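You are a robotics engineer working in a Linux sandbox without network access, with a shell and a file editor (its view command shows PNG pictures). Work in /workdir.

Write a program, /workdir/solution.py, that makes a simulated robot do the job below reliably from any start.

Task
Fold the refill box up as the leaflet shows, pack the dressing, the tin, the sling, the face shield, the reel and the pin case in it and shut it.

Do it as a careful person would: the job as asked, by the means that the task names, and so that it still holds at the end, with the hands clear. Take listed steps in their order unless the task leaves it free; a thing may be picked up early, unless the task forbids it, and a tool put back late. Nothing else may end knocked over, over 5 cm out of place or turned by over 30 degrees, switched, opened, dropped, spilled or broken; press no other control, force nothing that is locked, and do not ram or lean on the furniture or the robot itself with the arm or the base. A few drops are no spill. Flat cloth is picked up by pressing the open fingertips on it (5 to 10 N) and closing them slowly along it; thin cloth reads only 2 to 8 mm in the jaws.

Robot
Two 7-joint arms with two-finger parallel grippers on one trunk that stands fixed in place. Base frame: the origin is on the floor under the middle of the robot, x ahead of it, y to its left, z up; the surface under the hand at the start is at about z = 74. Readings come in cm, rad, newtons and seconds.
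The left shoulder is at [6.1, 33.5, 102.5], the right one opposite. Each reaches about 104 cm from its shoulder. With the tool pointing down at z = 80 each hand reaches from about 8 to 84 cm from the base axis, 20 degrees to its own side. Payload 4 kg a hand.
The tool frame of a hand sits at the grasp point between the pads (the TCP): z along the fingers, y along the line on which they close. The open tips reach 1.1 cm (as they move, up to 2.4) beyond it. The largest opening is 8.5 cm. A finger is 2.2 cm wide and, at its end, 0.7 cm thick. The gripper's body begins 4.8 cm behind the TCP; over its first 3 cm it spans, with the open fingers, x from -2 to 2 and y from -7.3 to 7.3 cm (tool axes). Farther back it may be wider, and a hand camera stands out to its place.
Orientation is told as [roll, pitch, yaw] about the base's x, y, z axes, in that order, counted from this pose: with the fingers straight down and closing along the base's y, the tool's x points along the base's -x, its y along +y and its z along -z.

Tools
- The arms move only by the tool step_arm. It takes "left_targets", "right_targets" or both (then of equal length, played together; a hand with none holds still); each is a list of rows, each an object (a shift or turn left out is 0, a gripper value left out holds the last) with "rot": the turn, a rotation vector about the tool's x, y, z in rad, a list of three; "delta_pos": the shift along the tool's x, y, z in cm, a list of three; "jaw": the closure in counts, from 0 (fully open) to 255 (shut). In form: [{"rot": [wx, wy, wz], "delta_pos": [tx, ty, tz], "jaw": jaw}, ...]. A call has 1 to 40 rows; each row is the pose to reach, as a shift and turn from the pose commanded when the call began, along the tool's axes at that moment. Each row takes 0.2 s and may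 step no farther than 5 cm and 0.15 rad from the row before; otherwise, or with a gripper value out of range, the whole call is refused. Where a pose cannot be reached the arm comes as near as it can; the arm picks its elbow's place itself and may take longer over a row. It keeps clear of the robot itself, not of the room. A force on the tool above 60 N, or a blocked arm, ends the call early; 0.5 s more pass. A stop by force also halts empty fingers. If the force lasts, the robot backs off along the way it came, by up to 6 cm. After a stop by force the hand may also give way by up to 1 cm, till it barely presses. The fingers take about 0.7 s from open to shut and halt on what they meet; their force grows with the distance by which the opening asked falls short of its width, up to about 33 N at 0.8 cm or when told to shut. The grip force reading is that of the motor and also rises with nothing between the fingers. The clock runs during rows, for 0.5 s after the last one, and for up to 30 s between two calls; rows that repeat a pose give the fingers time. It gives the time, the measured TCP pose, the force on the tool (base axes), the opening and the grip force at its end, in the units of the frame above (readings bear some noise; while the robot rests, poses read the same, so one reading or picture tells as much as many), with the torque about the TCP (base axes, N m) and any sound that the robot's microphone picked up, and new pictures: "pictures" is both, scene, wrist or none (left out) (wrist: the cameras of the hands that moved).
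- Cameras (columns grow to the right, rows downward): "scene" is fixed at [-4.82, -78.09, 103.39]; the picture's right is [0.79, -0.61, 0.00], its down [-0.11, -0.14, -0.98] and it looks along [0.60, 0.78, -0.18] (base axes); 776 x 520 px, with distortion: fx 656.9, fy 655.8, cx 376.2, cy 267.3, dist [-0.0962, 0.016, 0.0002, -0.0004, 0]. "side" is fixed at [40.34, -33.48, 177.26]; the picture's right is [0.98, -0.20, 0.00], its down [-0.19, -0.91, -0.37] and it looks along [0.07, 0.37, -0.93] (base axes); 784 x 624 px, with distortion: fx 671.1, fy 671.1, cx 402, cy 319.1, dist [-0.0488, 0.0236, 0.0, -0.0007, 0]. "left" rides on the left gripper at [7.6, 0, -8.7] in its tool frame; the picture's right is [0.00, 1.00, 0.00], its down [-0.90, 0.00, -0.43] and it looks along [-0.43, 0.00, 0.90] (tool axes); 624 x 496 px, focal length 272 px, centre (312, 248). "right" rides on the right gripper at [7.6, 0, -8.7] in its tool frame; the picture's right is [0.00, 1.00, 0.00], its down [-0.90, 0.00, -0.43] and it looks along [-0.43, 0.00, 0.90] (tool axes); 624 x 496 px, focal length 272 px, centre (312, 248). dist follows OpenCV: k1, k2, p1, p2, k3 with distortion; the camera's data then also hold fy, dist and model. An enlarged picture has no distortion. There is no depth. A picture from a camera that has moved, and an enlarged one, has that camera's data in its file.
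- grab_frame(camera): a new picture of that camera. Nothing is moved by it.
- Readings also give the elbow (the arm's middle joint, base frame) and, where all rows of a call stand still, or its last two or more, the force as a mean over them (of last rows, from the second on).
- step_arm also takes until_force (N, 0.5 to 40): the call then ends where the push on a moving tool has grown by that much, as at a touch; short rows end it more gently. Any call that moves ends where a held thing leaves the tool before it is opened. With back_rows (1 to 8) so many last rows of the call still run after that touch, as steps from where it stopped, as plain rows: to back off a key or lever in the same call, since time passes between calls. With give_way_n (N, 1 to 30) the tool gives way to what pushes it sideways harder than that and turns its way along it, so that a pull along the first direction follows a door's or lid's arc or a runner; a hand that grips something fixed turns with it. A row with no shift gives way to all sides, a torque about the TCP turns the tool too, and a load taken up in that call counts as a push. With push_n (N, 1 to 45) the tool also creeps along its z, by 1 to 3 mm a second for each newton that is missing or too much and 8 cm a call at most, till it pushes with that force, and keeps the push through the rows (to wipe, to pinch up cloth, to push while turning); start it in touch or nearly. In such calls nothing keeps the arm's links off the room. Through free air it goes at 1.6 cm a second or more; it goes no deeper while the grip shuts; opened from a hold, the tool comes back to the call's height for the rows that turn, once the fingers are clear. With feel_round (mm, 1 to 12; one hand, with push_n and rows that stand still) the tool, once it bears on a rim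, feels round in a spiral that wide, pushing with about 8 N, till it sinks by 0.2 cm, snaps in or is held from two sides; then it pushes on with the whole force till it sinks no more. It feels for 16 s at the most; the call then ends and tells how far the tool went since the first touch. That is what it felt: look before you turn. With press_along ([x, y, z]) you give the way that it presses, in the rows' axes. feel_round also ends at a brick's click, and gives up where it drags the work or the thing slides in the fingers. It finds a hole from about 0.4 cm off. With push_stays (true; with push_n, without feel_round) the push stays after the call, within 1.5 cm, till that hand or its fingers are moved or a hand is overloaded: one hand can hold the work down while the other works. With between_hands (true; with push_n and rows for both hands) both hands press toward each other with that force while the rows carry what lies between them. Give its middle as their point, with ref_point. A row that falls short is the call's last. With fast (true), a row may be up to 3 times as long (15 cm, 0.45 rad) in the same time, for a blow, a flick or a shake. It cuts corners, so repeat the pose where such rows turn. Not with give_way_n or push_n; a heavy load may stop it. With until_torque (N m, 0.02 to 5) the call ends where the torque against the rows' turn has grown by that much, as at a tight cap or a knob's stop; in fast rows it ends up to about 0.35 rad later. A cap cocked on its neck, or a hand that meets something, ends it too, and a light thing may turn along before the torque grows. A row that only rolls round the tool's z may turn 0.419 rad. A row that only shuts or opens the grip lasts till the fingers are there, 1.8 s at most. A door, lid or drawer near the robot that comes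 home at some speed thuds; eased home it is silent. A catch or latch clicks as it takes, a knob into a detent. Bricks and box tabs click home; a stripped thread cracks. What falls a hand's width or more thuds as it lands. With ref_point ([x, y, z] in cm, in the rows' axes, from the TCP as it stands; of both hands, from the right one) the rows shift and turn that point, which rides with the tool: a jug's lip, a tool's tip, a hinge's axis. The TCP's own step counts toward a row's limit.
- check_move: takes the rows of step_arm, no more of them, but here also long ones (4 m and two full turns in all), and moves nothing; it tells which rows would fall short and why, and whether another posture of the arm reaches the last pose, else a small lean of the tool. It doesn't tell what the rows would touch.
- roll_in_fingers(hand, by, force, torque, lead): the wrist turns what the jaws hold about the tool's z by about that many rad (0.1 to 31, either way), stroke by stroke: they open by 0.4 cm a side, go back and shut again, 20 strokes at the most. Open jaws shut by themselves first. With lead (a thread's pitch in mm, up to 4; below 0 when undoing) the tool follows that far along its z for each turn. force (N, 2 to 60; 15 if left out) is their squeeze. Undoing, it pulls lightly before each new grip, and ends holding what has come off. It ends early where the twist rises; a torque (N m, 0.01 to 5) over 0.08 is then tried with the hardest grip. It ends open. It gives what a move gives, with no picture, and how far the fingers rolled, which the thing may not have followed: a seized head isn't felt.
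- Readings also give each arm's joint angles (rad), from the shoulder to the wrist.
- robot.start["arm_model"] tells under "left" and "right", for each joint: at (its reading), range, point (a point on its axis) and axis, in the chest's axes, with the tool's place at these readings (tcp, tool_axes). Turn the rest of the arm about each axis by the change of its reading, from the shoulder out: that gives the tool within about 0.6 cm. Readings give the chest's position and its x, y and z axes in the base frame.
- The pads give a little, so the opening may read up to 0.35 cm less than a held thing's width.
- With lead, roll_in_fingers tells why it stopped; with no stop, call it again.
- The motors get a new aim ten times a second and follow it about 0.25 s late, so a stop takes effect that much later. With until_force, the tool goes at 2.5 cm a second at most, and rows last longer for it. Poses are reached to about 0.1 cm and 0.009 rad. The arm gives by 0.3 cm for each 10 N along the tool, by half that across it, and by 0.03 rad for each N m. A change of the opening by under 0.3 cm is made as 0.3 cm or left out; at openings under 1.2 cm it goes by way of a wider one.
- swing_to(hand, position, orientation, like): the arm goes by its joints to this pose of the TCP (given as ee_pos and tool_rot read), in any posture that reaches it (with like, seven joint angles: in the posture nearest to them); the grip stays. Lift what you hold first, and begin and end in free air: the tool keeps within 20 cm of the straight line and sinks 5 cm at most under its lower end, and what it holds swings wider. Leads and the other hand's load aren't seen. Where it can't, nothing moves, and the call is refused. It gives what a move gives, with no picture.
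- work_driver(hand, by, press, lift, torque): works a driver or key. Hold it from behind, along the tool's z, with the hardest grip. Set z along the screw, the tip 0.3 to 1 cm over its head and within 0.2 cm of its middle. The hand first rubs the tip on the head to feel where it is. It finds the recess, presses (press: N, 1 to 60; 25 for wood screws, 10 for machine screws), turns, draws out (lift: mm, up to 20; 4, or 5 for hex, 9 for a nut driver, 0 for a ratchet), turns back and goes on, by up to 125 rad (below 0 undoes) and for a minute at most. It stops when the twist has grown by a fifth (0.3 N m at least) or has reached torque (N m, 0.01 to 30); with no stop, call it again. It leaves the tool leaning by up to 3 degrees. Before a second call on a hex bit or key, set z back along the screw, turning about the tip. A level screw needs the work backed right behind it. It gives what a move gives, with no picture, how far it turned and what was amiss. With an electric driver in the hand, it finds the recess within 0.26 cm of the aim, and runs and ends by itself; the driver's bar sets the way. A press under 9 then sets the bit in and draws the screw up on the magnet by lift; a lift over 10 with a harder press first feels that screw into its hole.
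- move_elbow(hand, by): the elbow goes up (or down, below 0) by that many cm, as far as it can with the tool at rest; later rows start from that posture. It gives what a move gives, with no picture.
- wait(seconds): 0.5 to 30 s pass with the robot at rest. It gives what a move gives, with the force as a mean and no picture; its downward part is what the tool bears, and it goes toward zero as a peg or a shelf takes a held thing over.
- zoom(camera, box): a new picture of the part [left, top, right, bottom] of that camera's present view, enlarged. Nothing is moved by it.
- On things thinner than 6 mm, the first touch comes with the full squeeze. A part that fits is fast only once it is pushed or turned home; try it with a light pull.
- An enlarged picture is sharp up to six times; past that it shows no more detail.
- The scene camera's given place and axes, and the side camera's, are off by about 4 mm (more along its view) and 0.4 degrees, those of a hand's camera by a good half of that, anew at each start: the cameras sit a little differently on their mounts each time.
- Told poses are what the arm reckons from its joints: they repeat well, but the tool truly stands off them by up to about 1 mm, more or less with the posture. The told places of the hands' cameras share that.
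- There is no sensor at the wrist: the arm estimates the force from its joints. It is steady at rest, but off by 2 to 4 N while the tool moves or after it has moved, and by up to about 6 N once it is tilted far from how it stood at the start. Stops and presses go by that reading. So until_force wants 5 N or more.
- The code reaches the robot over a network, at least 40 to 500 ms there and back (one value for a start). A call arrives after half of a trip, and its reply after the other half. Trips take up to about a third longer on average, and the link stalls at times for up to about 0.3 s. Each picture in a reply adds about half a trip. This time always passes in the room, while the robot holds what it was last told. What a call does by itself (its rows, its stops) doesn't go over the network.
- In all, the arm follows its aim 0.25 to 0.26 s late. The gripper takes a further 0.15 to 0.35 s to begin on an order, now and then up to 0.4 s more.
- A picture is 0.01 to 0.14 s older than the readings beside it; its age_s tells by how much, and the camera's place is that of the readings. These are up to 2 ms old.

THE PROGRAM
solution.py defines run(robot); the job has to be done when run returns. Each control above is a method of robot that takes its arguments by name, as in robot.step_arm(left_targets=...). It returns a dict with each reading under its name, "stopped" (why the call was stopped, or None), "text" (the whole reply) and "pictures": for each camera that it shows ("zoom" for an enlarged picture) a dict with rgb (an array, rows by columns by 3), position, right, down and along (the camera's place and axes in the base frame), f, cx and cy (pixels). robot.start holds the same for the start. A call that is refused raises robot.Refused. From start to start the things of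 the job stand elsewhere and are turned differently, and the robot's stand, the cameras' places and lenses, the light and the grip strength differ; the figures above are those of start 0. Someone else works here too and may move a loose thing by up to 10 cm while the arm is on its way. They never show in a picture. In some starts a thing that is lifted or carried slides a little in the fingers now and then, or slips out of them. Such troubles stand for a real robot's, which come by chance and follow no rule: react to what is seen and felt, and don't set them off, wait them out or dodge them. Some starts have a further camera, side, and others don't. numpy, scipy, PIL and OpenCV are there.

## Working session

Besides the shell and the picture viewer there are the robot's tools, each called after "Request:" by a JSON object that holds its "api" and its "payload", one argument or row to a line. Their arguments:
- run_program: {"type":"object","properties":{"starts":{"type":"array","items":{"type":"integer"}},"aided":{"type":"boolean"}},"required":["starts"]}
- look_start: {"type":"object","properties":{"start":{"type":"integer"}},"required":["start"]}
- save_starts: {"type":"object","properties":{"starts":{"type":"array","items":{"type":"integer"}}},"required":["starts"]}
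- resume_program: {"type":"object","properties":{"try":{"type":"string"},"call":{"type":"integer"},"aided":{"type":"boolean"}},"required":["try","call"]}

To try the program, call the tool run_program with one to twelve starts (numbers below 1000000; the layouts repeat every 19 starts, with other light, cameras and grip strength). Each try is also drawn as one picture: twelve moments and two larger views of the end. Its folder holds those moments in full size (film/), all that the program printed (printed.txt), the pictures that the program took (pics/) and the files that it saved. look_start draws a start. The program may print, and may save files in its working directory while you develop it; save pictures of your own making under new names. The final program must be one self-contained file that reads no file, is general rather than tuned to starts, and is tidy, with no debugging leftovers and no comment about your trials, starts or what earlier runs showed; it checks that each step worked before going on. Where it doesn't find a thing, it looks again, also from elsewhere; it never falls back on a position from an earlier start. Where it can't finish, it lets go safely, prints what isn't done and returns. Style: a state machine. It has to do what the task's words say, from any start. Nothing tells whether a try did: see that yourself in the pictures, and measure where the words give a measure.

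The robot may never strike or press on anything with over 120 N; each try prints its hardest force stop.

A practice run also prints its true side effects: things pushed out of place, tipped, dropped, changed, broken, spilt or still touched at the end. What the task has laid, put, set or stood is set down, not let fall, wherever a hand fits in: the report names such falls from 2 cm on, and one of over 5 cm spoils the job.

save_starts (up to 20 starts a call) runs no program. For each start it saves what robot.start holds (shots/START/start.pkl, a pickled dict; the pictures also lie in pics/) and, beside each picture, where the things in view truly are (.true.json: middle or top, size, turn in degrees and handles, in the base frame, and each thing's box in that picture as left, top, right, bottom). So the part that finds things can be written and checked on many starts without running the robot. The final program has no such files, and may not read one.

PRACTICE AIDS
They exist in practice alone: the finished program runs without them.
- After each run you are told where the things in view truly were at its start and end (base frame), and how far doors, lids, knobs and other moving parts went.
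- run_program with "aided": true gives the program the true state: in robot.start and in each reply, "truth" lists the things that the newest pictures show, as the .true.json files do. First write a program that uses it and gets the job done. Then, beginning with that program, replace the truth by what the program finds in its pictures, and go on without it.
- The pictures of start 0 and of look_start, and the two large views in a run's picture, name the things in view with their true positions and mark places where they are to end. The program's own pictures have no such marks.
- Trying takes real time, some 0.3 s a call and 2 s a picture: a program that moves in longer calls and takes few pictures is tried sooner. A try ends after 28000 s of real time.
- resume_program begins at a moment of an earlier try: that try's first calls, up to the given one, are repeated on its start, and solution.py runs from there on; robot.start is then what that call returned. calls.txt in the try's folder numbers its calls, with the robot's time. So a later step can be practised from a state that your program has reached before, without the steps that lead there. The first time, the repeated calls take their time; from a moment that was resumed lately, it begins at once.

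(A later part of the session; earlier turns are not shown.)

```bash
cd /workdir; ls; ls dev dev/src; cat dev/src/a_geom.py
```

```text
dev
pics
runs
shots
solution.py
start0
tmp
dev:
base.py
dbg.py
dbg2.py
e1.py
e10.py
e11.py
e12.py
e13.py
e14.py
e15.py
e16.py
e17.py
e18.py
e19.py
e2.py
e20.py
e21.py
e22.py
e23.py
e3.py
e4.py
e5.py
e6.py
e7.py
e8.py
e9.py
f1.py
fake.py
l.sh
layouts.py
lib.py
m.sh
mk.sh
model.py
ops.py
prim.py
rect.py
sheet.py
src
x.sh
y.sh

dev/src:
a_geom.py
b_hand.py
c_box.py
d_eyes.py
e_job.py
import contextlib
import functools
import itertools
import re
import time

import cv2
import numpy as np
from scipy import ndimage, optimize
from scipy.spatial.transform import Rotation


# ---------------------------------------------------------------- geometry

def vec(*values):
    return np.array(values, float)


EX, EY, UP = np.eye(3)
TOOL_DOWN = np.diag([-1.0, 1.0, -1.0])
HALF_TURN = np.diag([-1.0, -1.0, 1.0])
TABLE = 74.0


def unit(v):
    return np.asarray(v, float) / np.linalg.norm(v)


def sin(degrees):
    return np.sin(np.radians(degrees))


def cos(degrees):
    return np.cos(np.radians(degrees))


def heading(degrees):
    return vec(cos(degrees), sin(degrees), 0)


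def turn(rotvec):
    return Rotation.from_rotvec(rotvec).as_matrix()


def rotvec(R):
    return Rotation.from_matrix(R).as_rotvec()


def yawed(degrees):
    return turn(UP * np.radians(degrees))


def wrap(angle, period=360):
    return (angle + period / 2) % period - period / 2


def tool_axes(along, across):
    z = unit(along)
    y = unit(across - z * (across @ z))
    return np.column_stack([np.cross(y, z), y, z])


def leaning(toward, degrees):
    """Direction of the fingers when the wrist leans that way from the vertical."""
    return -UP * cos(degrees) - unit(toward) * sin(degrees)


class Frame:
    """A level frame on the table."""

    def __init__(self, x, y, yaw):
        self.x, self.y, self.yaw = x, y, yaw
        self.origin, self.axes = vec(x, y, TABLE), yawed(yaw)

    def to_base(self, points):
        return self.origin + np.asarray(points, float) @ self.axes.T

    def to_local(self, points):
        return (np.asarray(points, float) - self.origin) @ self.axes

    def place(self, poses):
        return [Pose(self.to_base(q.p), self.axes @ q.R, q.width) for q in poses]


# ---------------------------------------------------------------- gripper and arm models

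OPEN = 8.5
JOINT_GIVE = vec(1.1, 1.2, 1.1, 1.0, 2.8, 2.8, 2.8) * 1e-5     # rad per N cm


def tip_reach(width):
    """How far the fingertips stand beyond the TCP at this opening."""
    return 5.7 * np.sqrt(1 - (width / 11.4 - 0.108) ** 2) - 3.28


class Pose:
    """Place and axes of the TCP, with the opening of the jaws."""

    def __init__(self, p, R, width):
        self.p, self.R, self.width = p, R, width

    def shifted(self, by):
        return Pose(self.p + by, self.R, self.width)

    def opened(self, width):
        return Pose(self.p, self.R, width)

    def flipped(self):
        return Pose(self.p, self.R @ HALF_TURN, self.width)

    def tips(self):
        return self.p + self.R[:, 2] * tip_reach(self.width)


def tips_at(point, along, across, width):
    """The pose with the middle between the fingertips at this point."""
    R = tool_axes(along, across)
    return Pose(point - R[:, 2] * tip_reach(width), R, width)


def finger_at(point, along, side, width):
    """The pose with the inner edge of one fingertip, the one toward side, at this point."""
    return tips_at(point - tool_axes(along, side)[:, 1] * width / 2, along, side, width)


def between(a, b, step, angle):
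    """Evenly spaced poses after a, up to b."""
    spin = rotvec(a.R.T @ b.R)
    count = int(max(np.linalg.norm(b.p - a.p) / step, np.linalg.norm(spin) / angle) * 0.9999) + 1
    return [Pose(a.p + (b.p - a.p) * t, a.R @ turn(spin * t), b.width) for t in np.arange(1, count + 1) / count]


def blend(a, b, count):
    """That many poses from a to b, along which the opening changes evenly too."""
    b = b if b.R[:, 1] @ a.R[:, 1] > 0 else b.flipped()
    spin = rotvec(a.R.T @ b.R)
    return [Pose(a.p + (b.p - a.p) * t, a.R @ turn(spin * t), a.width + (b.width - a.width) * t)
            for t in np.arange(1, count + 1) / count]


class Kinematics:
    """One arm, as robot.start describes it."""

    def __init__(self, start, side):
        model = start['arm_model'][side]
        origin, chest = np.array(start['chest position']), np.array(start['chest axes']).T
        self.at = np.array(model['at'])
        self.low, self.high = np.array(model['range']).T
        self.points = np.array(model['point']) @ chest.T + origin
        self.axes = np.array([unit(chest @ a) for a in model['axis']])
        self.skews = [np.cross(np.eye(3), a) for a in self.axes]
        self.tcp = chest @ model['tcp'] + origin
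        self.R = Rotation.from_matrix(chest @ np.array(model['tool_axes']).T).as_matrix()

    def forward(self, q):
        R, t, points, axes = np.eye(3), np.zeros(3), [], []
        for axis, skew, point, angle in zip(self.axes, self.skews, self.points, q - self.at):
            points.append(R @ point + t)
            axes.append(R @ axis)
            step = np.eye(3) + np.sin(angle) * skew + (1 - np.cos(angle)) * skew @ skew
            t, R = t + R @ (point - step @ point), R @ step
        return R @ self.tcp + t, R @ self.R, np.array(points), np.array(axes)

    def solve(self, pose, q):
        """Joint angles near q that reach the pose, or None."""
        for _ in range(40):
            p, R, points, axes = self.forward(q)
            error = np.r_[(pose.p - p) / 30, rotvec(pose.R @ R.T)]
            if np.abs(error).max() < 2e-3:
                return q
            J = np.vstack([np.cross(axes, p - points).T / 30, axes.T])
            change = J.T @ np.linalg.solve(J @ J.T + 2e-3 * np.eye(6), error)
            q = np.clip(q + change * min(1, 0.4 / np.abs(change).max()), self.low + 0.06, self.high - 0.06)
        return None

    def give(self, q, force, point):
        """Shift and turn of the tool under a force that acts on it at a point."""
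        p, _, points, axes = self.forward(q)
        bend = JOINT_GIVE * (np.cross(axes, point - points) @ force)
        return bend @ np.cross(axes, p - points), bend @ axes

    def balls(self, pose, q):
        """Centres and radii of balls that cover the hand and the forearm."""
        half = pose.width / 2
        hand = [(0, 0, -z, 4.3) for z in (8.5, 12.5, 16.5, 21, 26)]
        hand += [(0, 0, -31, 5.5), (7.6, 0, -9.5, 2.6), (-4, 0, -9.5, 2.3)]
        for s in (-1, 1):
            hand += [(0, s * (half + 0.6), 0.4, 1.3), (0, s * (half + 1), -1.8, 1.6),
                     (0, s * (3.9 + half / 3), -4.6, 2.1), (5.2, s * 2.2, -16, 3.2)]
        hand = np.array(hand)
        joints = self.forward(q)[2]
        forearm = np.linspace(joints[5], joints[3], 5)[1:]
        return np.vstack([pose.p + hand[:, :3] @ pose.R.T, forearm]), np.r_[hand[:, 3], [5.0] * 4]


def gap(a, b):
    """Least distance between two sets of balls."""
    return (np.linalg.norm(a[0][:, None] - b[0], axis=2) - a[1][:, None] - b[1]).min()
```

```bash
cd /workdir; cat dev/src/b_hand.py; cat dev/src/c_box.py
```

```text
# ---------------------------------------------------------------- moving the hands

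class Trouble(Exception):
    """A step did not come out as it should."""


class Hand:
    """One arm with its gripper. Keeps the commanded pose, from which rows are counted."""

    def __init__(self, robot, readings, side):
        self.robot, self.readings, self.side = robot, readings, side
        self.arm = Kinematics(readings, side)
        self.other = None
        self.pose = self.measured(OPEN)
        self.walls = [(EY, 66)]     # planes to keep off: (normal, offset)
        self.bearing = None         # the pose and the force reading with which a lasting push began
        self.heard = ''

    def measured(self, width=None):
        R = Rotation.from_euler('xyz', self.readings[self.side + '_tool_rot']).as_matrix() @ TOOL_DOWN
        return Pose(np.array(self.readings[self.side + '_ee_pos']), R, self.pose.width if width is None else width)

    @property
    def joints(self):
        return np.array(self.readings[self.side + '_joint angles'])

    @property
    def opening(self):
        return self.readings[self.side + '_grip_width']

    @property
    def force(self):
        return np.array(self.readings[self.side + '_wrist_force'])

    def alike(self, pose):
        return pose if pose.R[:, 1] @ self.pose.R[:, 1] > 0 else pose.flipped()

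    def row(self, pose):
        return {'delta_pos': (self.pose.R.T @ (pose.p - self.pose.p)).tolist(),
                'rot': rotvec(self.pose.R.T @ pose.R).tolist(),
                'jaw': jaw_counts(pose.width)}

    def follow(self, poses, step=4.9, angle=0.148, carrying=False, **options):
        """Pass through the poses, each with its fingers the way round that lies nearest."""
        while True:
            path = [self.pose]
            for pose in poses:
                pose = pose if pose.R[:, 1] @ path[-1].R[:, 1] > 0 else pose.flipped()
                path += between(path[-1], pose, step, angle)
            part, poses = path[1:41], path[41:]
            reply = self.robot.step_arm(**{self.side + '_targets': [self.row(q) for q in part]}, **options)
            self.readings.update(reply)
            self.heard += ' '.join(re.findall(r'heard: (.*)', reply['text']))
            self.pose, stopped = part[-1], reply['stopped']
            here = self.measured()
            slack = 1.5 + 0.15 * np.linalg.norm(self.force)
            astray = max(np.linalg.norm(here.p - self.pose.p), 15 * np.linalg.norm(rotvec(here.R.T @ self.pose.R))) > slack
            if stopped and 'left the tool' in stopped and not carrying:
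                row = re.search(r'row (\d+)', stopped)
                self.pose, poses = here, part[int(row[1]) - 1 if row else -1:] + poses
            elif stopped or 'push_n' in options:
                self.pose = here if astray or 'until_force' not in options else Pose(here.p, self.pose.R, here.width)
                if stopped and 'until_force' not in options:
                    raise Trouble(f'the {self.side} hand was stopped: {stopped}')
                return reply
            elif astray:
                self.pose = here
                raise Trouble(f'the {self.side} hand fell short')
            if not poses:
                return reply

    def shift(self, by, **options):
        return self.follow([self.pose.shifted(by)], **options)

    def feel(self, by, force=5):
        """Shift until something is touched; tells whether it was."""
        return bool(self.shift(by, until_force=force)['stopped'])

    def bear(self, force):
        """Press straight down on what the fingers touch, and keep pressing."""
        self.bearing = self.pose, self.force
        way = -unit(self.arm.give(self.joints, UP, self.pose.tips())[0] * vec(0.38, 0.38, 1))
        self.follow([self.pose] * 6, push_n=float(-force * way[2]), push_stays=True,
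                    press_along=(self.pose.R.T @ way).tolist())

    def release(self, up=3):
        """End a lasting push without sliding: the arm's give is taken back before the fingers rise."""
        if self.bearing:
            (rest, unloaded), self.bearing = self.bearing, None
            here = self.measured()
            give = self.arm.give(self.joints, self.force - unloaded + 5 * UP, rest.tips())[0]
            self.pose, relaxed = Pose(here.p - give, rest.R, here.width), Pose(here.p, rest.R, here.width)
            with contextlib.suppress(Trouble):
                self.follow([relaxed, relaxed.shifted(up * UP)])
            self.pose = self.measured()

    def balls(self):
        return self.arm.balls(self.measured(), self.joints)

    def room(self, poses):
        """Least distance from the other arm, and from the walls, along the poses; None where they are out of reach."""
        other, q, from_arm, from_walls = self.other.balls(), self.joints, np.inf, np.inf
        for pose in poses:
            q = self.arm.solve(pose, q)
            if q is None:
                return None
            centres, radii = self.arm.balls(pose, q)
            from_arm = min(from_arm, gap((centres, radii), other))
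            from_walls = min(from_walls, *((offset - centres @ normal - radii).min() for normal, offset in self.walls))
        return from_arm, from_walls

    def flight(self, goal, height, long_way, detour):
        """Poses that rise to the height, cross over while turning and come down at the goal."""
        a, level = self.pose, max(TABLE + height, min(self.pose.p[2], goal.p[2]))
        start, end = (vec(q.p[0], q.p[1], max(q.p[2], level)) for q in (a, goal))
        axis = np.cross(a.R[:, 2], goal.R[:, 2])
        tilt = axis / max(np.linalg.norm(axis), 1e-9) * np.arccos(np.clip(a.R[:, 2] @ goal.R[:, 2], -1, 1))
        roll = rotvec((turn(tilt) @ a.R).T @ goal.R)[2]
        roll -= 2 * np.pi * np.sign(roll) * long_way
        length = np.linalg.norm(end - start) + 2 * np.linalg.norm(detour)
        count = int(max(length / 4.8, np.hypot(roll, np.linalg.norm(tilt)) / 0.145)) + 1
        crossing = [Pose(start + (end - start) * t + detour * np.sin(np.pi * t),
                         turn(tilt * t) @ a.R @ turn(UP * roll * t), goal.width)
                    for t in np.arange(1, count + 1) / count]
        return [Pose(start, a.R, a.width)] + crossing + [goal]

    def travel(self, work, height=12, either_way=True, **options):
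        """Go through free air to the first of these poses, turned so that all of them can be reached."""
        aside = EY if self.side == 'left' else -EY
        best = None
        for detour in (0 * UP, 10 * aside, 20 * aside + 5 * UP):
            for poses in (work, [q.flipped() for q in work])[:1 + either_way]:
                for long_way in (False, True):
                    path = self.flight(poses[0], height, long_way, detour)
                    room = self.room(path[1:-1:2] + poses)
                    if room and room[0] > -0.5:
                        merit = 25 * min(room[0], 2.5) + 15 * min(room[1], 1) - len(path)
                        if best is None or merit > best[0]:
                            best = merit, room[0], path
            if best and best[1] > 1.5:
                break
        if best is None:
            raise Trouble(f'no free way for the {self.side} hand')
        return self.follow(best[2], **options)


def move_together(paths):
    """Move one or both hands through paths of equal length whose poses lie close enough for single rows."""
    robot = next(iter(paths)).robot
    for first in range(0, len(next(iter(paths.values()))), 40):
        parts = {hand: [hand.alike(pose) for pose in path[first:first + 40]] for hand, path in paths.items()}
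        reply = robot.step_arm(**{hand.side + '_targets': [hand.row(q) for q in part] for hand, part in parts.items()})
        for hand, part in parts.items():
            hand.readings.update(reply)
            hand.pose = hand.measured() if reply['stopped'] else part[-1]
        if reply['stopped']:
            raise Trouble(f'the hands were stopped: {reply["stopped"]}')


def jaw_counts(width):
    return int(round(np.clip(255 * (1 - width / OPEN), 0, 255)))



# ---------------------------------------------------------------- the box and its contents
# Box frame: origin under the middle of the floor, y toward the lid; the near side is that of negative x.

CARD = 0.3
SIDE_HINGE, EAR_HINGE, WALL_HINGE, WALL = 10.66, 7.33, 7.66, 4.9
WING_HINGE, LID, FLAP = 10.2, 14.29, 4.1
FLAP_HINGE = WALL_HINGE + WALL + LID
ENDS = {'near': -1, 'far': 1, 'front': -1, 'back': 1}


def strip(inner, outer):
    """Outline of a panel across the middle of the blank, from (half width, y) at both its ends."""
    return [inner, outer, (-outer[0], outer[1]), (-inner[0], inner[1])]


def panel_table():
    """For each panel: the one it hangs on, the way out from its hinge, and its flat outline, which begins on the hinge."""
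    panels = {'floor': (None, EY, strip((10.66, -7.66), (10.66, 7.66))),
              'front wall': ('floor', -EY, strip((10.8, -7.66), (10.8, -12.56))),
              'wall top': ('front wall', -EY, strip((10.4, -12.56), (10.4, -13.22))),
              'inner wall': ('wall top', -EY, strip((10.4, -13.22), (10.15, -18.05))),
              'back wall': ('floor', EY, strip((10.8, 7.66), (10.8, 12.56))),
              'lid': ('back wall', EY, strip((10.2, 12.56), (10.2, 26.85))),
              'flap': ('lid', EY, strip((9.5, 26.85), (8.5, 30.95)))}
    side = [(10.66, -7.33), (15.65, -7.33), (15.65, 7.33), (10.66, 7.33)]
    ear = [(10.9, 7.33), (15.45, 7.33), (15.45, 11.2), (14.5, 13.1), (10.9, 13.1)]
    wing = [(10.2, 13.3), (11.5, 13.9), (12.5, 15), (13.5, 16.7), (14.3, 18.2), (14.3, 24.5), (10.2, 26.2)]
    for name in ('near', 'far'):
        sx = ENDS[name]
        panels[f'{name} side'] = ('floor', sx * EX, vec(sx, 1) * side)
        panels[f'{name} wing'] = ('lid', sx * EX, vec(sx, 1) * wing)
        for end in ('front', 'back'):
            panels[f'{name} {end} ear'] = (f'{name} side', ENDS[end] * EY, vec(sx, ENDS[end]) * ear)
    return {name: (parent, out, np.array([(x, y, z) for z in (0, CARD) for x, y in outline]))
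            for name, (parent, out, outline) in panels.items()}


PANELS = panel_table()


def folded(angles):
    """Corners of all panels in the box frame, with the hinges at these angles."""
    motions, corners = {None: (np.eye(3), np.zeros(3))}, []
    for name, (parent, out, outline) in PANELS.items():
        R, t = motions[parent]
        if angles.get(name):
            hinge, bend = outline[0] + UP * CARD / 2, turn(np.cross(out, UP) * np.radians(angles[name]))
            R, t = R @ bend, t + R @ (hinge - bend @ hinge)
        motions[name] = R, t
        corners.append(outline @ R.T + t)
    return corners
```

```bash
cd /workdir; cat dev/src/d_eyes.py; cat dev/src/e_job.py
```

```text
# ---------------------------------------------------------------- seeing

CARD_TINT = 0.04     # how much redder the card is than the table, as log(red / green)


def blurred(image, sigma):
    return cv2.GaussianBlur(image, (0, 0), sigma)


def grown(mask, radius):
    disc = cv2.getStructuringElement(cv2.MORPH_ELLIPSE, (2 * abs(radius) + 1,) * 2)
    return (cv2.dilate if radius > 0 else cv2.erode)(mask.astype(np.uint8), disc) > 0


def climb(score, values, steps, halvings):
    """Raise the score by trying a step up and down in each value, with ever smaller steps."""
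    values, steps = np.array(values, float), np.array(steps, float)
    best = score(values)
    for _ in range(halvings + 1):
        for _ in range(12):
            before = best
            for move in np.vstack([np.diag(steps), -np.diag(steps)]):
                while (tried := score(values + move)) > best:
                    best, values = tried, values + move
            if best == before:
                break
        steps /= 2
    return values, best


class View:
    """A picture from a hand camera, with the camera's place."""

    def __init__(self, picture, error=np.zeros(4)):
        self.rgb = picture['rgb']
        self.f, self.centre = picture['f'], vec(picture['cx'], picture['cy']) - 0.5
        self.told = picture['position'], np.column_stack([picture['right'], picture['down'], picture['along']])
        self.place(error)

    def place(self, error):
        position, axes = self.told
        self.position, self.axes = position + axes @ error[:3], axes @ yawed(error[3])

    def project(self, points):
        local = (points - self.position) @ self.axes
        return self.centre + self.f * local[..., :2] / np.maximum(local[..., 2:], 1)

    def back_project(self, pixels, height):
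        rays = np.concatenate([(pixels - self.centre) / self.f, np.ones_like(pixels[..., :1])], -1) @ self.axes.T
        return self.position + rays * (TABLE + height - self.position[2]) / np.minimum(rays[..., 2:], -0.05)

    def sample(self, image, points):
        pixels = self.project(points)
        return ndimage.map_coordinates(image, [pixels[..., 1], pixels[..., 0]], order=1)

    def cover(self, solids, scale=1):
        """Mask of what convex solids, given by their corners, cover in the picture."""
        mask = np.zeros(np.multiply(self.rgb.shape[:2], scale), np.uint8)
        for corners in solids:
            pixels = (np.clip(self.project(corners), -3000, 3000) + 0.5) * scale - 0.5
            cv2.fillConvexPoly(mask, cv2.convexHull(np.round(pixels * 16).astype(np.int32)), 1, shift=4)
        return mask

    def read_colours(self, balls):
        """Tell card (1) from table and coloured things (-1), and from what the arms hide (0)."""
        levels = np.log(blurred(self.rgb.astype(np.float32), 1.2) + 1)
        light, red, blue = levels.mean(2), levels[..., 0] - levels[..., 1], levels[..., 2] - levels[..., 1]
        self.light = light - np.percentile(light[:len(light) // 2], 70)
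        self.pixels = np.dstack(np.meshgrid(*map(np.arange, light.shape[::-1]))).astype(float)
        rays = self.back_project(self.pixels[::4, ::4], 0) - self.position
        offsets = balls[0] - self.position
        nearest = np.maximum(rays @ offsets.T, 0) / np.linalg.norm(rays, axis=2, keepdims=True)
        hidden = ((offsets ** 2).sum(1) - nearest ** 2 < (balls[1] + 0.8) ** 2).any(2)
        self.hidden = cv2.resize(hidden.astype(np.float32), light.shape[::-1]) > 0
        plain = (self.light > -0.6) & ~self.hidden
        bins = np.arange(-0.4, 0.4, 0.002)
        counts = ndimage.gaussian_filter1d(np.histogram(blurred(red, 2)[plain], bins)[0] * 1.0, 2) ** 0.4
        apart = round(CARD_TINT / 0.002)
        table = bins[np.argmax(counts[:-apart] * counts[apart:] - 0.5 * counts[apart // 2:-apart // 2] ** 2)] + 0.001
        self.red = red - table
        self.blue = blue - np.median(blue[plain & (np.abs(self.red) < 0.015)])
        self.coloured = grown(grown(np.hypot(self.red, self.blue) > 0.16, -3), 3) & (self.light > -1.6)
        self.card = np.clip(2.5 * (self.red / CARD_TINT - 0.5), -1, 1)
        self.card[self.coloured] = -1
        self.card[self.hidden | grown(grown((self.light < -0.85) & ~self.coloured, -3), 5)] = 0
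        return self

    def plain_behind(self, pose):
        """Whether only light things without colour lie behind the open pads."""
        around = [(x, s * y, z) for s in (-1, 1) for x, y, z in ((1.5, 4.6, 1.8), (1.5, 3.7, 1.6), (0, 3.6, 1.1), (-1.3, 3.7, 1.1),
                                                                (-1.5, 3.7, 0), (-1.5, 3.8, -1.2))]
        points = pose.p + np.array(around) @ pose.R.T
        return not self.sample(np.float32(self.coloured | (self.light < -0.7)), points).any()


def camera_error(picture, pose):
    """How the camera sits off its told place (shift along its axes, roll), seen from the outline of the open pads."""
    edges, half = [], OPEN / 2
    for s in (-1, 1):
        for a, b, out in (((0.87, half + 0.15, 0), (0.87, half + 0.55, 0), UP),
                          ((0.6, half, 0), (-0.85, half, 0), -EY),
                          ((-1.06, half, -0.4), (-1.06, half, -3), -EY)):
            line = np.linspace(a, b, 12) + UP * tip_reach(OPEN)
            edges.append(np.array([line + out * 0.05, line - out * 0.05]) * vec(1, s, 1))
    points, error = pose.p + np.concatenate(edges, 1) @ pose.R.T, np.zeros(4)
    for sigma in (4, 2, 1):
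        grey = blurred(picture['rgb'].mean(2), sigma)
        level = grey.mean()

        def misfit(e):
            outside, inside = View(picture, e).sample(grey, points)
            return 0.004 * (e @ e) - np.mean(outside - inside) * sigma / level

        simplex = error + np.vstack([np.zeros(4), 0.1 * np.eye(4)])
        error = optimize.minimize(misfit, error, method='Nelder-Mead', options={'initial_simplex': simplex, 'xatol': 2e-3}).x
    return error


def fit_box(views, frame, angles, free=()):
    """The frame, and the angles of the free panels, with which the box's silhouette fits the views best."""
    evidence = [cv2.resize(view.card, None, fx=2, fy=2) for view in views]
    start = np.array([frame.x, frame.y, frame.yaw] + [angles[name] for name in free])
    spread = np.array([1, 1, 3] + [25] * len(free))
    fold = functools.lru_cache(64)(lambda values: folded({**angles, **dict(zip(free, values))}))

    def score(values):
        place = Frame(*values[:3])
        solids = [place.to_base(corners) for corners in fold(tuple(values[3:]))]
        total = 0
        for view, card in zip(views, evidence):
            mask = view.cover(solids, 2)
            total += cv2.mean(card, mask)[0] * cv2.countNonZero(mask)
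        return total / 4 - 12 * np.sqrt(0.01 + ((values - start) / spread) ** 2).sum()

    values = start
    for index in range(3, len(start)):
        values = max((np.r_[values[:index], a, values[index + 1:]] for a in [*range(0, 120, 15), start[index]]), key=score)
    values = climb(score, values, [0.4, 0.4, 1] + [8] * len(free), 4)[0]
    return Frame(*values[:3]), {**angles, **dict(zip(free, values[3:]))}


def agreement(views, frame, angles):
    """Share of the silhouette's rim that looks as it should, and how many pixels of it are in sight."""
    solids, right, seen = [frame.to_base(corners) for corners in folded(angles)], 0, 0
    for view in views:
        mask = view.cover(solids)
        for ring, sign in ((grown(mask, -2) & ~grown(mask, -5), 1), (grown(mask, 5) & ~grown(mask, 2), -1)):
            right += np.sum(sign * view.card[ring] > 0)
            seen += np.count_nonzero(view.card[ring])
    return right / max(seen, 1), seen / 6


def top_map(views, name, step):
    """A quantity of the views laid out on the table, as an array over x and y, with the places of its cells."""
    x, y = np.meshgrid(np.arange(5, 105, step), np.arange(-50, 80, step), indexing='ij')
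    points = np.dstack([x, y, np.full_like(x, TABLE + CARD)])
    total, count = 0, 0
    for view in views:
        valid = view.sample((view.card != 0).astype(np.float32), points) > 0.9
        total = total + view.sample(getattr(view, name).astype(np.float32), points) * valid
        count = count + valid
    return (total / np.maximum(count, 1)).astype(np.float32), points


def search_box(views, angles, yaws):
    """A rough frame of the box, wherever it lies in the views."""
    step, half = 0.7, 52
    card, points = top_map(views, 'card', step)
    corners, best = folded(angles), (-np.inf,)
    for yaw in yaws:
        mask = np.zeros((2 * half + 1,) * 2, np.uint8)
        for panel in corners:
            cells = (panel @ yawed(yaw).T)[:, 1::-1] / step + half
            cv2.fillConvexPoly(mask, cv2.convexHull(np.round(cells).astype(np.int32)), 1)
        scores = cv2.filter2D(card, -1, np.float32(2 * mask) - grown(mask, 4) - 0.6 * grown(mask, -4).astype(np.float32),
                              borderType=cv2.BORDER_CONSTANT)
        at = np.unravel_index(scores.argmax(), scores.shape)
        best = max(best, (scores[at], *points[at][:2], yaw))
    return Frame(*best[1:])


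class Table:
    def __init__(self, views, box):
        self.leaflet = 72


# ---------------------------------------------------------------- the job

ROLL_X = -2.0        # where along the front wall it is creased and rolled
HOLDS = {            # fingertips in the box frame, the way the wrist leans, the lean, the opening
    'floor by right': ((-1.5, -1.5), (-0.6, -0.8), 30, 6),
    'floor by left': ((3, 4.5), (0.4, 1), 30, 5),
    'near floor by right': ((-6, -1), (-1, -0.3), 20, 5),
    'lid by right': ((0, 15), (0, -1), 34, 5)}


class Job:
    """The state machine: each state does one step, checks it and names the next state."""

    def __init__(self, robot):
        self.robot = robot
        readings = dict(robot.start)
        self.left, self.right = Hand(robot, readings, 'left'), Hand(robot, readings, 'right')
        self.left.other, self.right.other = self.right, self.left
        self.camera_errors = {'left': [], 'right': []}
        self.angles = dict.fromkeys(PANELS, 0)
        self.box = self.table = self.held = None

    # ------------------------------------------------------------ looking

    def picture(self, hand):
        time.sleep(0.2)
        picture = self.robot.grab_frame(camera=hand.side)['pictures'][hand.side]
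        errors = self.camera_errors[hand.side]
        view = View(picture, np.median(errors or [np.zeros(4)], axis=0)).read_colours(hand.other.balls())
        if len(errors) < 7 and hand.opening > OPEN - 0.1 and view.plain_behind(hand.measured()):
            errors.append(camera_error(picture, hand.measured()))
            view.place(np.median(errors, axis=0))
        return view

    def look(self, hand, *free):
        """Bring the box's frame, and the angles of the named panels, up to date from where the hand is."""
        self.locate([self.picture(hand)], free)
        if self.held and np.linalg.norm(self.box.to_base(self.held[2]) - self.held[1].measured().tips()) > 2.5:
            raise Trouble('the box is not under the holding hand')

    def locate(self, views, free=()):
        for yaws in (None, range(-30, 31, 3), range(-180, 180, 5)):
            if self.box or yaws and len(yaws) > 30:
                rough = search_box(views, self.angles, np.add(yaws, self.box.yaw if self.box else 0)) if yaws else self.box
                frame, angles = fit_box(views, rough, self.angles, free)
                share, rim = agreement(views, frame, angles)
                if share > 0.88 and rim > 200:
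                    self.box, self.angles = frame, angles
                    return
        raise Trouble('the box is not to be seen as it should be')

    def expect(self, hand, name, low, high=120):
        """Look whether a panel has stayed folded by an angle in this range."""
        self.look(hand, name)
        if not low <= self.angles[name] <= high:
            raise Trouble(f'the {name} stands at {self.angles[name]:.0f} degrees')

    # ------------------------------------------------------------ holding

    def park(self, hand):
        s = 1 if hand is self.left else -1
        place = vec(44, self.box.y + s * 26 if self.box else s * 32, TABLE + 23)
        hand.travel([Pose(place, TOOL_DOWN, OPEN)], height=18)

    def let_go(self):
        if self.held:
            self.held[1].release()
            self.held = None

    def hold(self, name):
        """Have one hand press the box down on the table, unless it does so already."""
        if self.held and self.held[0] == name:
            return
        hand = self.left if name.endswith('left') else self.right
        self.let_go()
        self.park(hand.other)
        point, toward, lean, width = HOLDS[name]
        point, toward = vec(*point, CARD + 1.1 * sin(lean)), vec(*toward, 0)
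        pose, = self.box.place([tips_at(point + 1.2 * UP, leaning(toward, lean), np.cross(UP, toward), width)])
        hand.travel([pose if pose.R[2, 0] > 0 else pose.flipped()], either_way=False)
        self.press(hand, name, point, 34)

    def press(self, hand, name, point, force):
        if not hand.feel(-3 * UP, 6) or abs(self.box.to_local(hand.measured().tips())[2] - point[2]) > 0.7:
            raise Trouble(f'the {hand.side} hand does not find the box under it')
        self.held = name, hand, point
        hand.bear(force)

    # ------------------------------------------------------------ folding one panel

    def finger(self, hinge, out, x, z, width=OPEN):
        """The pose with the outer fingertip's inner edge x out from a hinge and z above the table."""
        return self.box.place([finger_at(hinge + out * x + UP * z, leaning(out, 4), out, width)])[0]

    def lift(self, hand, hinge, out, length, preload, angle, then=(), clear=0.8):
        """Lift a flat panel by its edge: a fingertip on the table presses the edge toward the hinge and rises.

        Returns the finger's pose as a function of its place, corrected by what the touches told."""
        at = functools.partial(self.finger, hinge, out)
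        hand.travel([at(length + clear, 12), at(length + clear, 1.2), *(at(*place) for place in then)])
        self.look(hand)
        hand.follow([at(length + clear, 1.2), at(length + 0.8, 1.2)])
        above, outward = hand.pose.p, self.box.axes @ out
        if not hand.feel(-2.2 * UP):
            raise Trouble('no table is felt beside the panel')
        floor = 1.22 + (hand.pose.p - above)[2]
        if abs(floor) > 0.6:
            raise Trouble('something lies in the way beside the panel')
        for more in (0, 3, 5):
            x = length - 0.085 * (preload + more)
            for _ in range(4):
                hand.follow([at(x, floor)] * 2)
                missing = preload + more - hand.force @ outward
                if missing < 1.5:
                    break
                x -= min(0.7, 0.12 * missing)
            edge = 0.8 + (hand.measured().p - above) @ outward
            if missing > 5 or abs(edge) > 1:
                raise Trouble('the edge of the panel is not felt where it was seen')
            hand.follow([at(x - length + length * cos(a), floor + length * sin(a) - a / 200)
                         for a in np.linspace(0, angle, int(angle / 11) + 2)[1:]])
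            if angle > 60 or hand.force @ outward > 0.3 * preload:
                return lambda x, z, width=OPEN: at(x + edge, z + floor, width)
            hand.follow([at(length + 1, length), at(length + 1, floor + 0.1)])
        raise Trouble('the fingertip slips off the edge of the panel')

    def raise_panel(self, hand, hinge, out, length, preload, angle, then, width=OPEN):
        """Lift a panel, get behind it, push it up to an angle and go on through the places that follow."""
        at = self.lift(hand, hinge, out, length, preload, 40, then[-1:])
        back = [at(length * cos(40) + 1, length * sin(40)), at(length + 0.5, 1.2), at(length + 0.4, 0.1)]
        up = [at(length * cos(a) - 0.7, max(0.1, length * sin(a) - 1), np.interp(a, [50, 90], [OPEN, width]))
              for a in np.arange(15, angle + 1, 11)]
        hand.follow(back)
        hand.follow(up + [at(*place) for place in then])
        return at

    def crease(self, hand, name, hinge, out, length, preload, dwell):
        """Fold a panel right over, so that it springs back to stand about upright."""
        def arc(a, radius=min(length - 0.9, 4)):
            return radius * cos(a), radius * sin(a) + 0.25, 5

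        over = [arc(a) for a in np.linspace(112, 176, 6)] + [arc(176)] * dwell
        at = self.raise_panel(hand, hinge, out, length, preload, 92, over, width=5)
        hand.follow([at(*arc(a)) for a in (140, 105, 70)] + [at(*arc(70, 7)), at(2, 14)])
        self.angles[name] = 90
        self.expect(hand, name, 68)

    # ------------------------------------------------------------ the states

    def survey(self):
        """Find the blank, and the room that the table leaves for it."""
        self.park(self.right)
        views = []
        for x, y, z in ((56, 20, 104), (34, 20, 108), (42, 36, 108), (46, 4, 108)):
            self.left.travel([Pose(vec(x, y, z), TOOL_DOWN, OPEN)], height=24, either_way=False)
            views.append(self.picture(self.left))
            with contextlib.suppress(Trouble):
                if len(views) > 1:
                    self.locate(views)
                    break
        else:
            raise Trouble('the box is not found')
        self.table = Table(views, self.box)
        for hand in (self.left, self.right):
            hand.walls.append((vec(1, 0, -0.35), self.table.leaflet - 0.35 * TABLE))
        return 'place'
```

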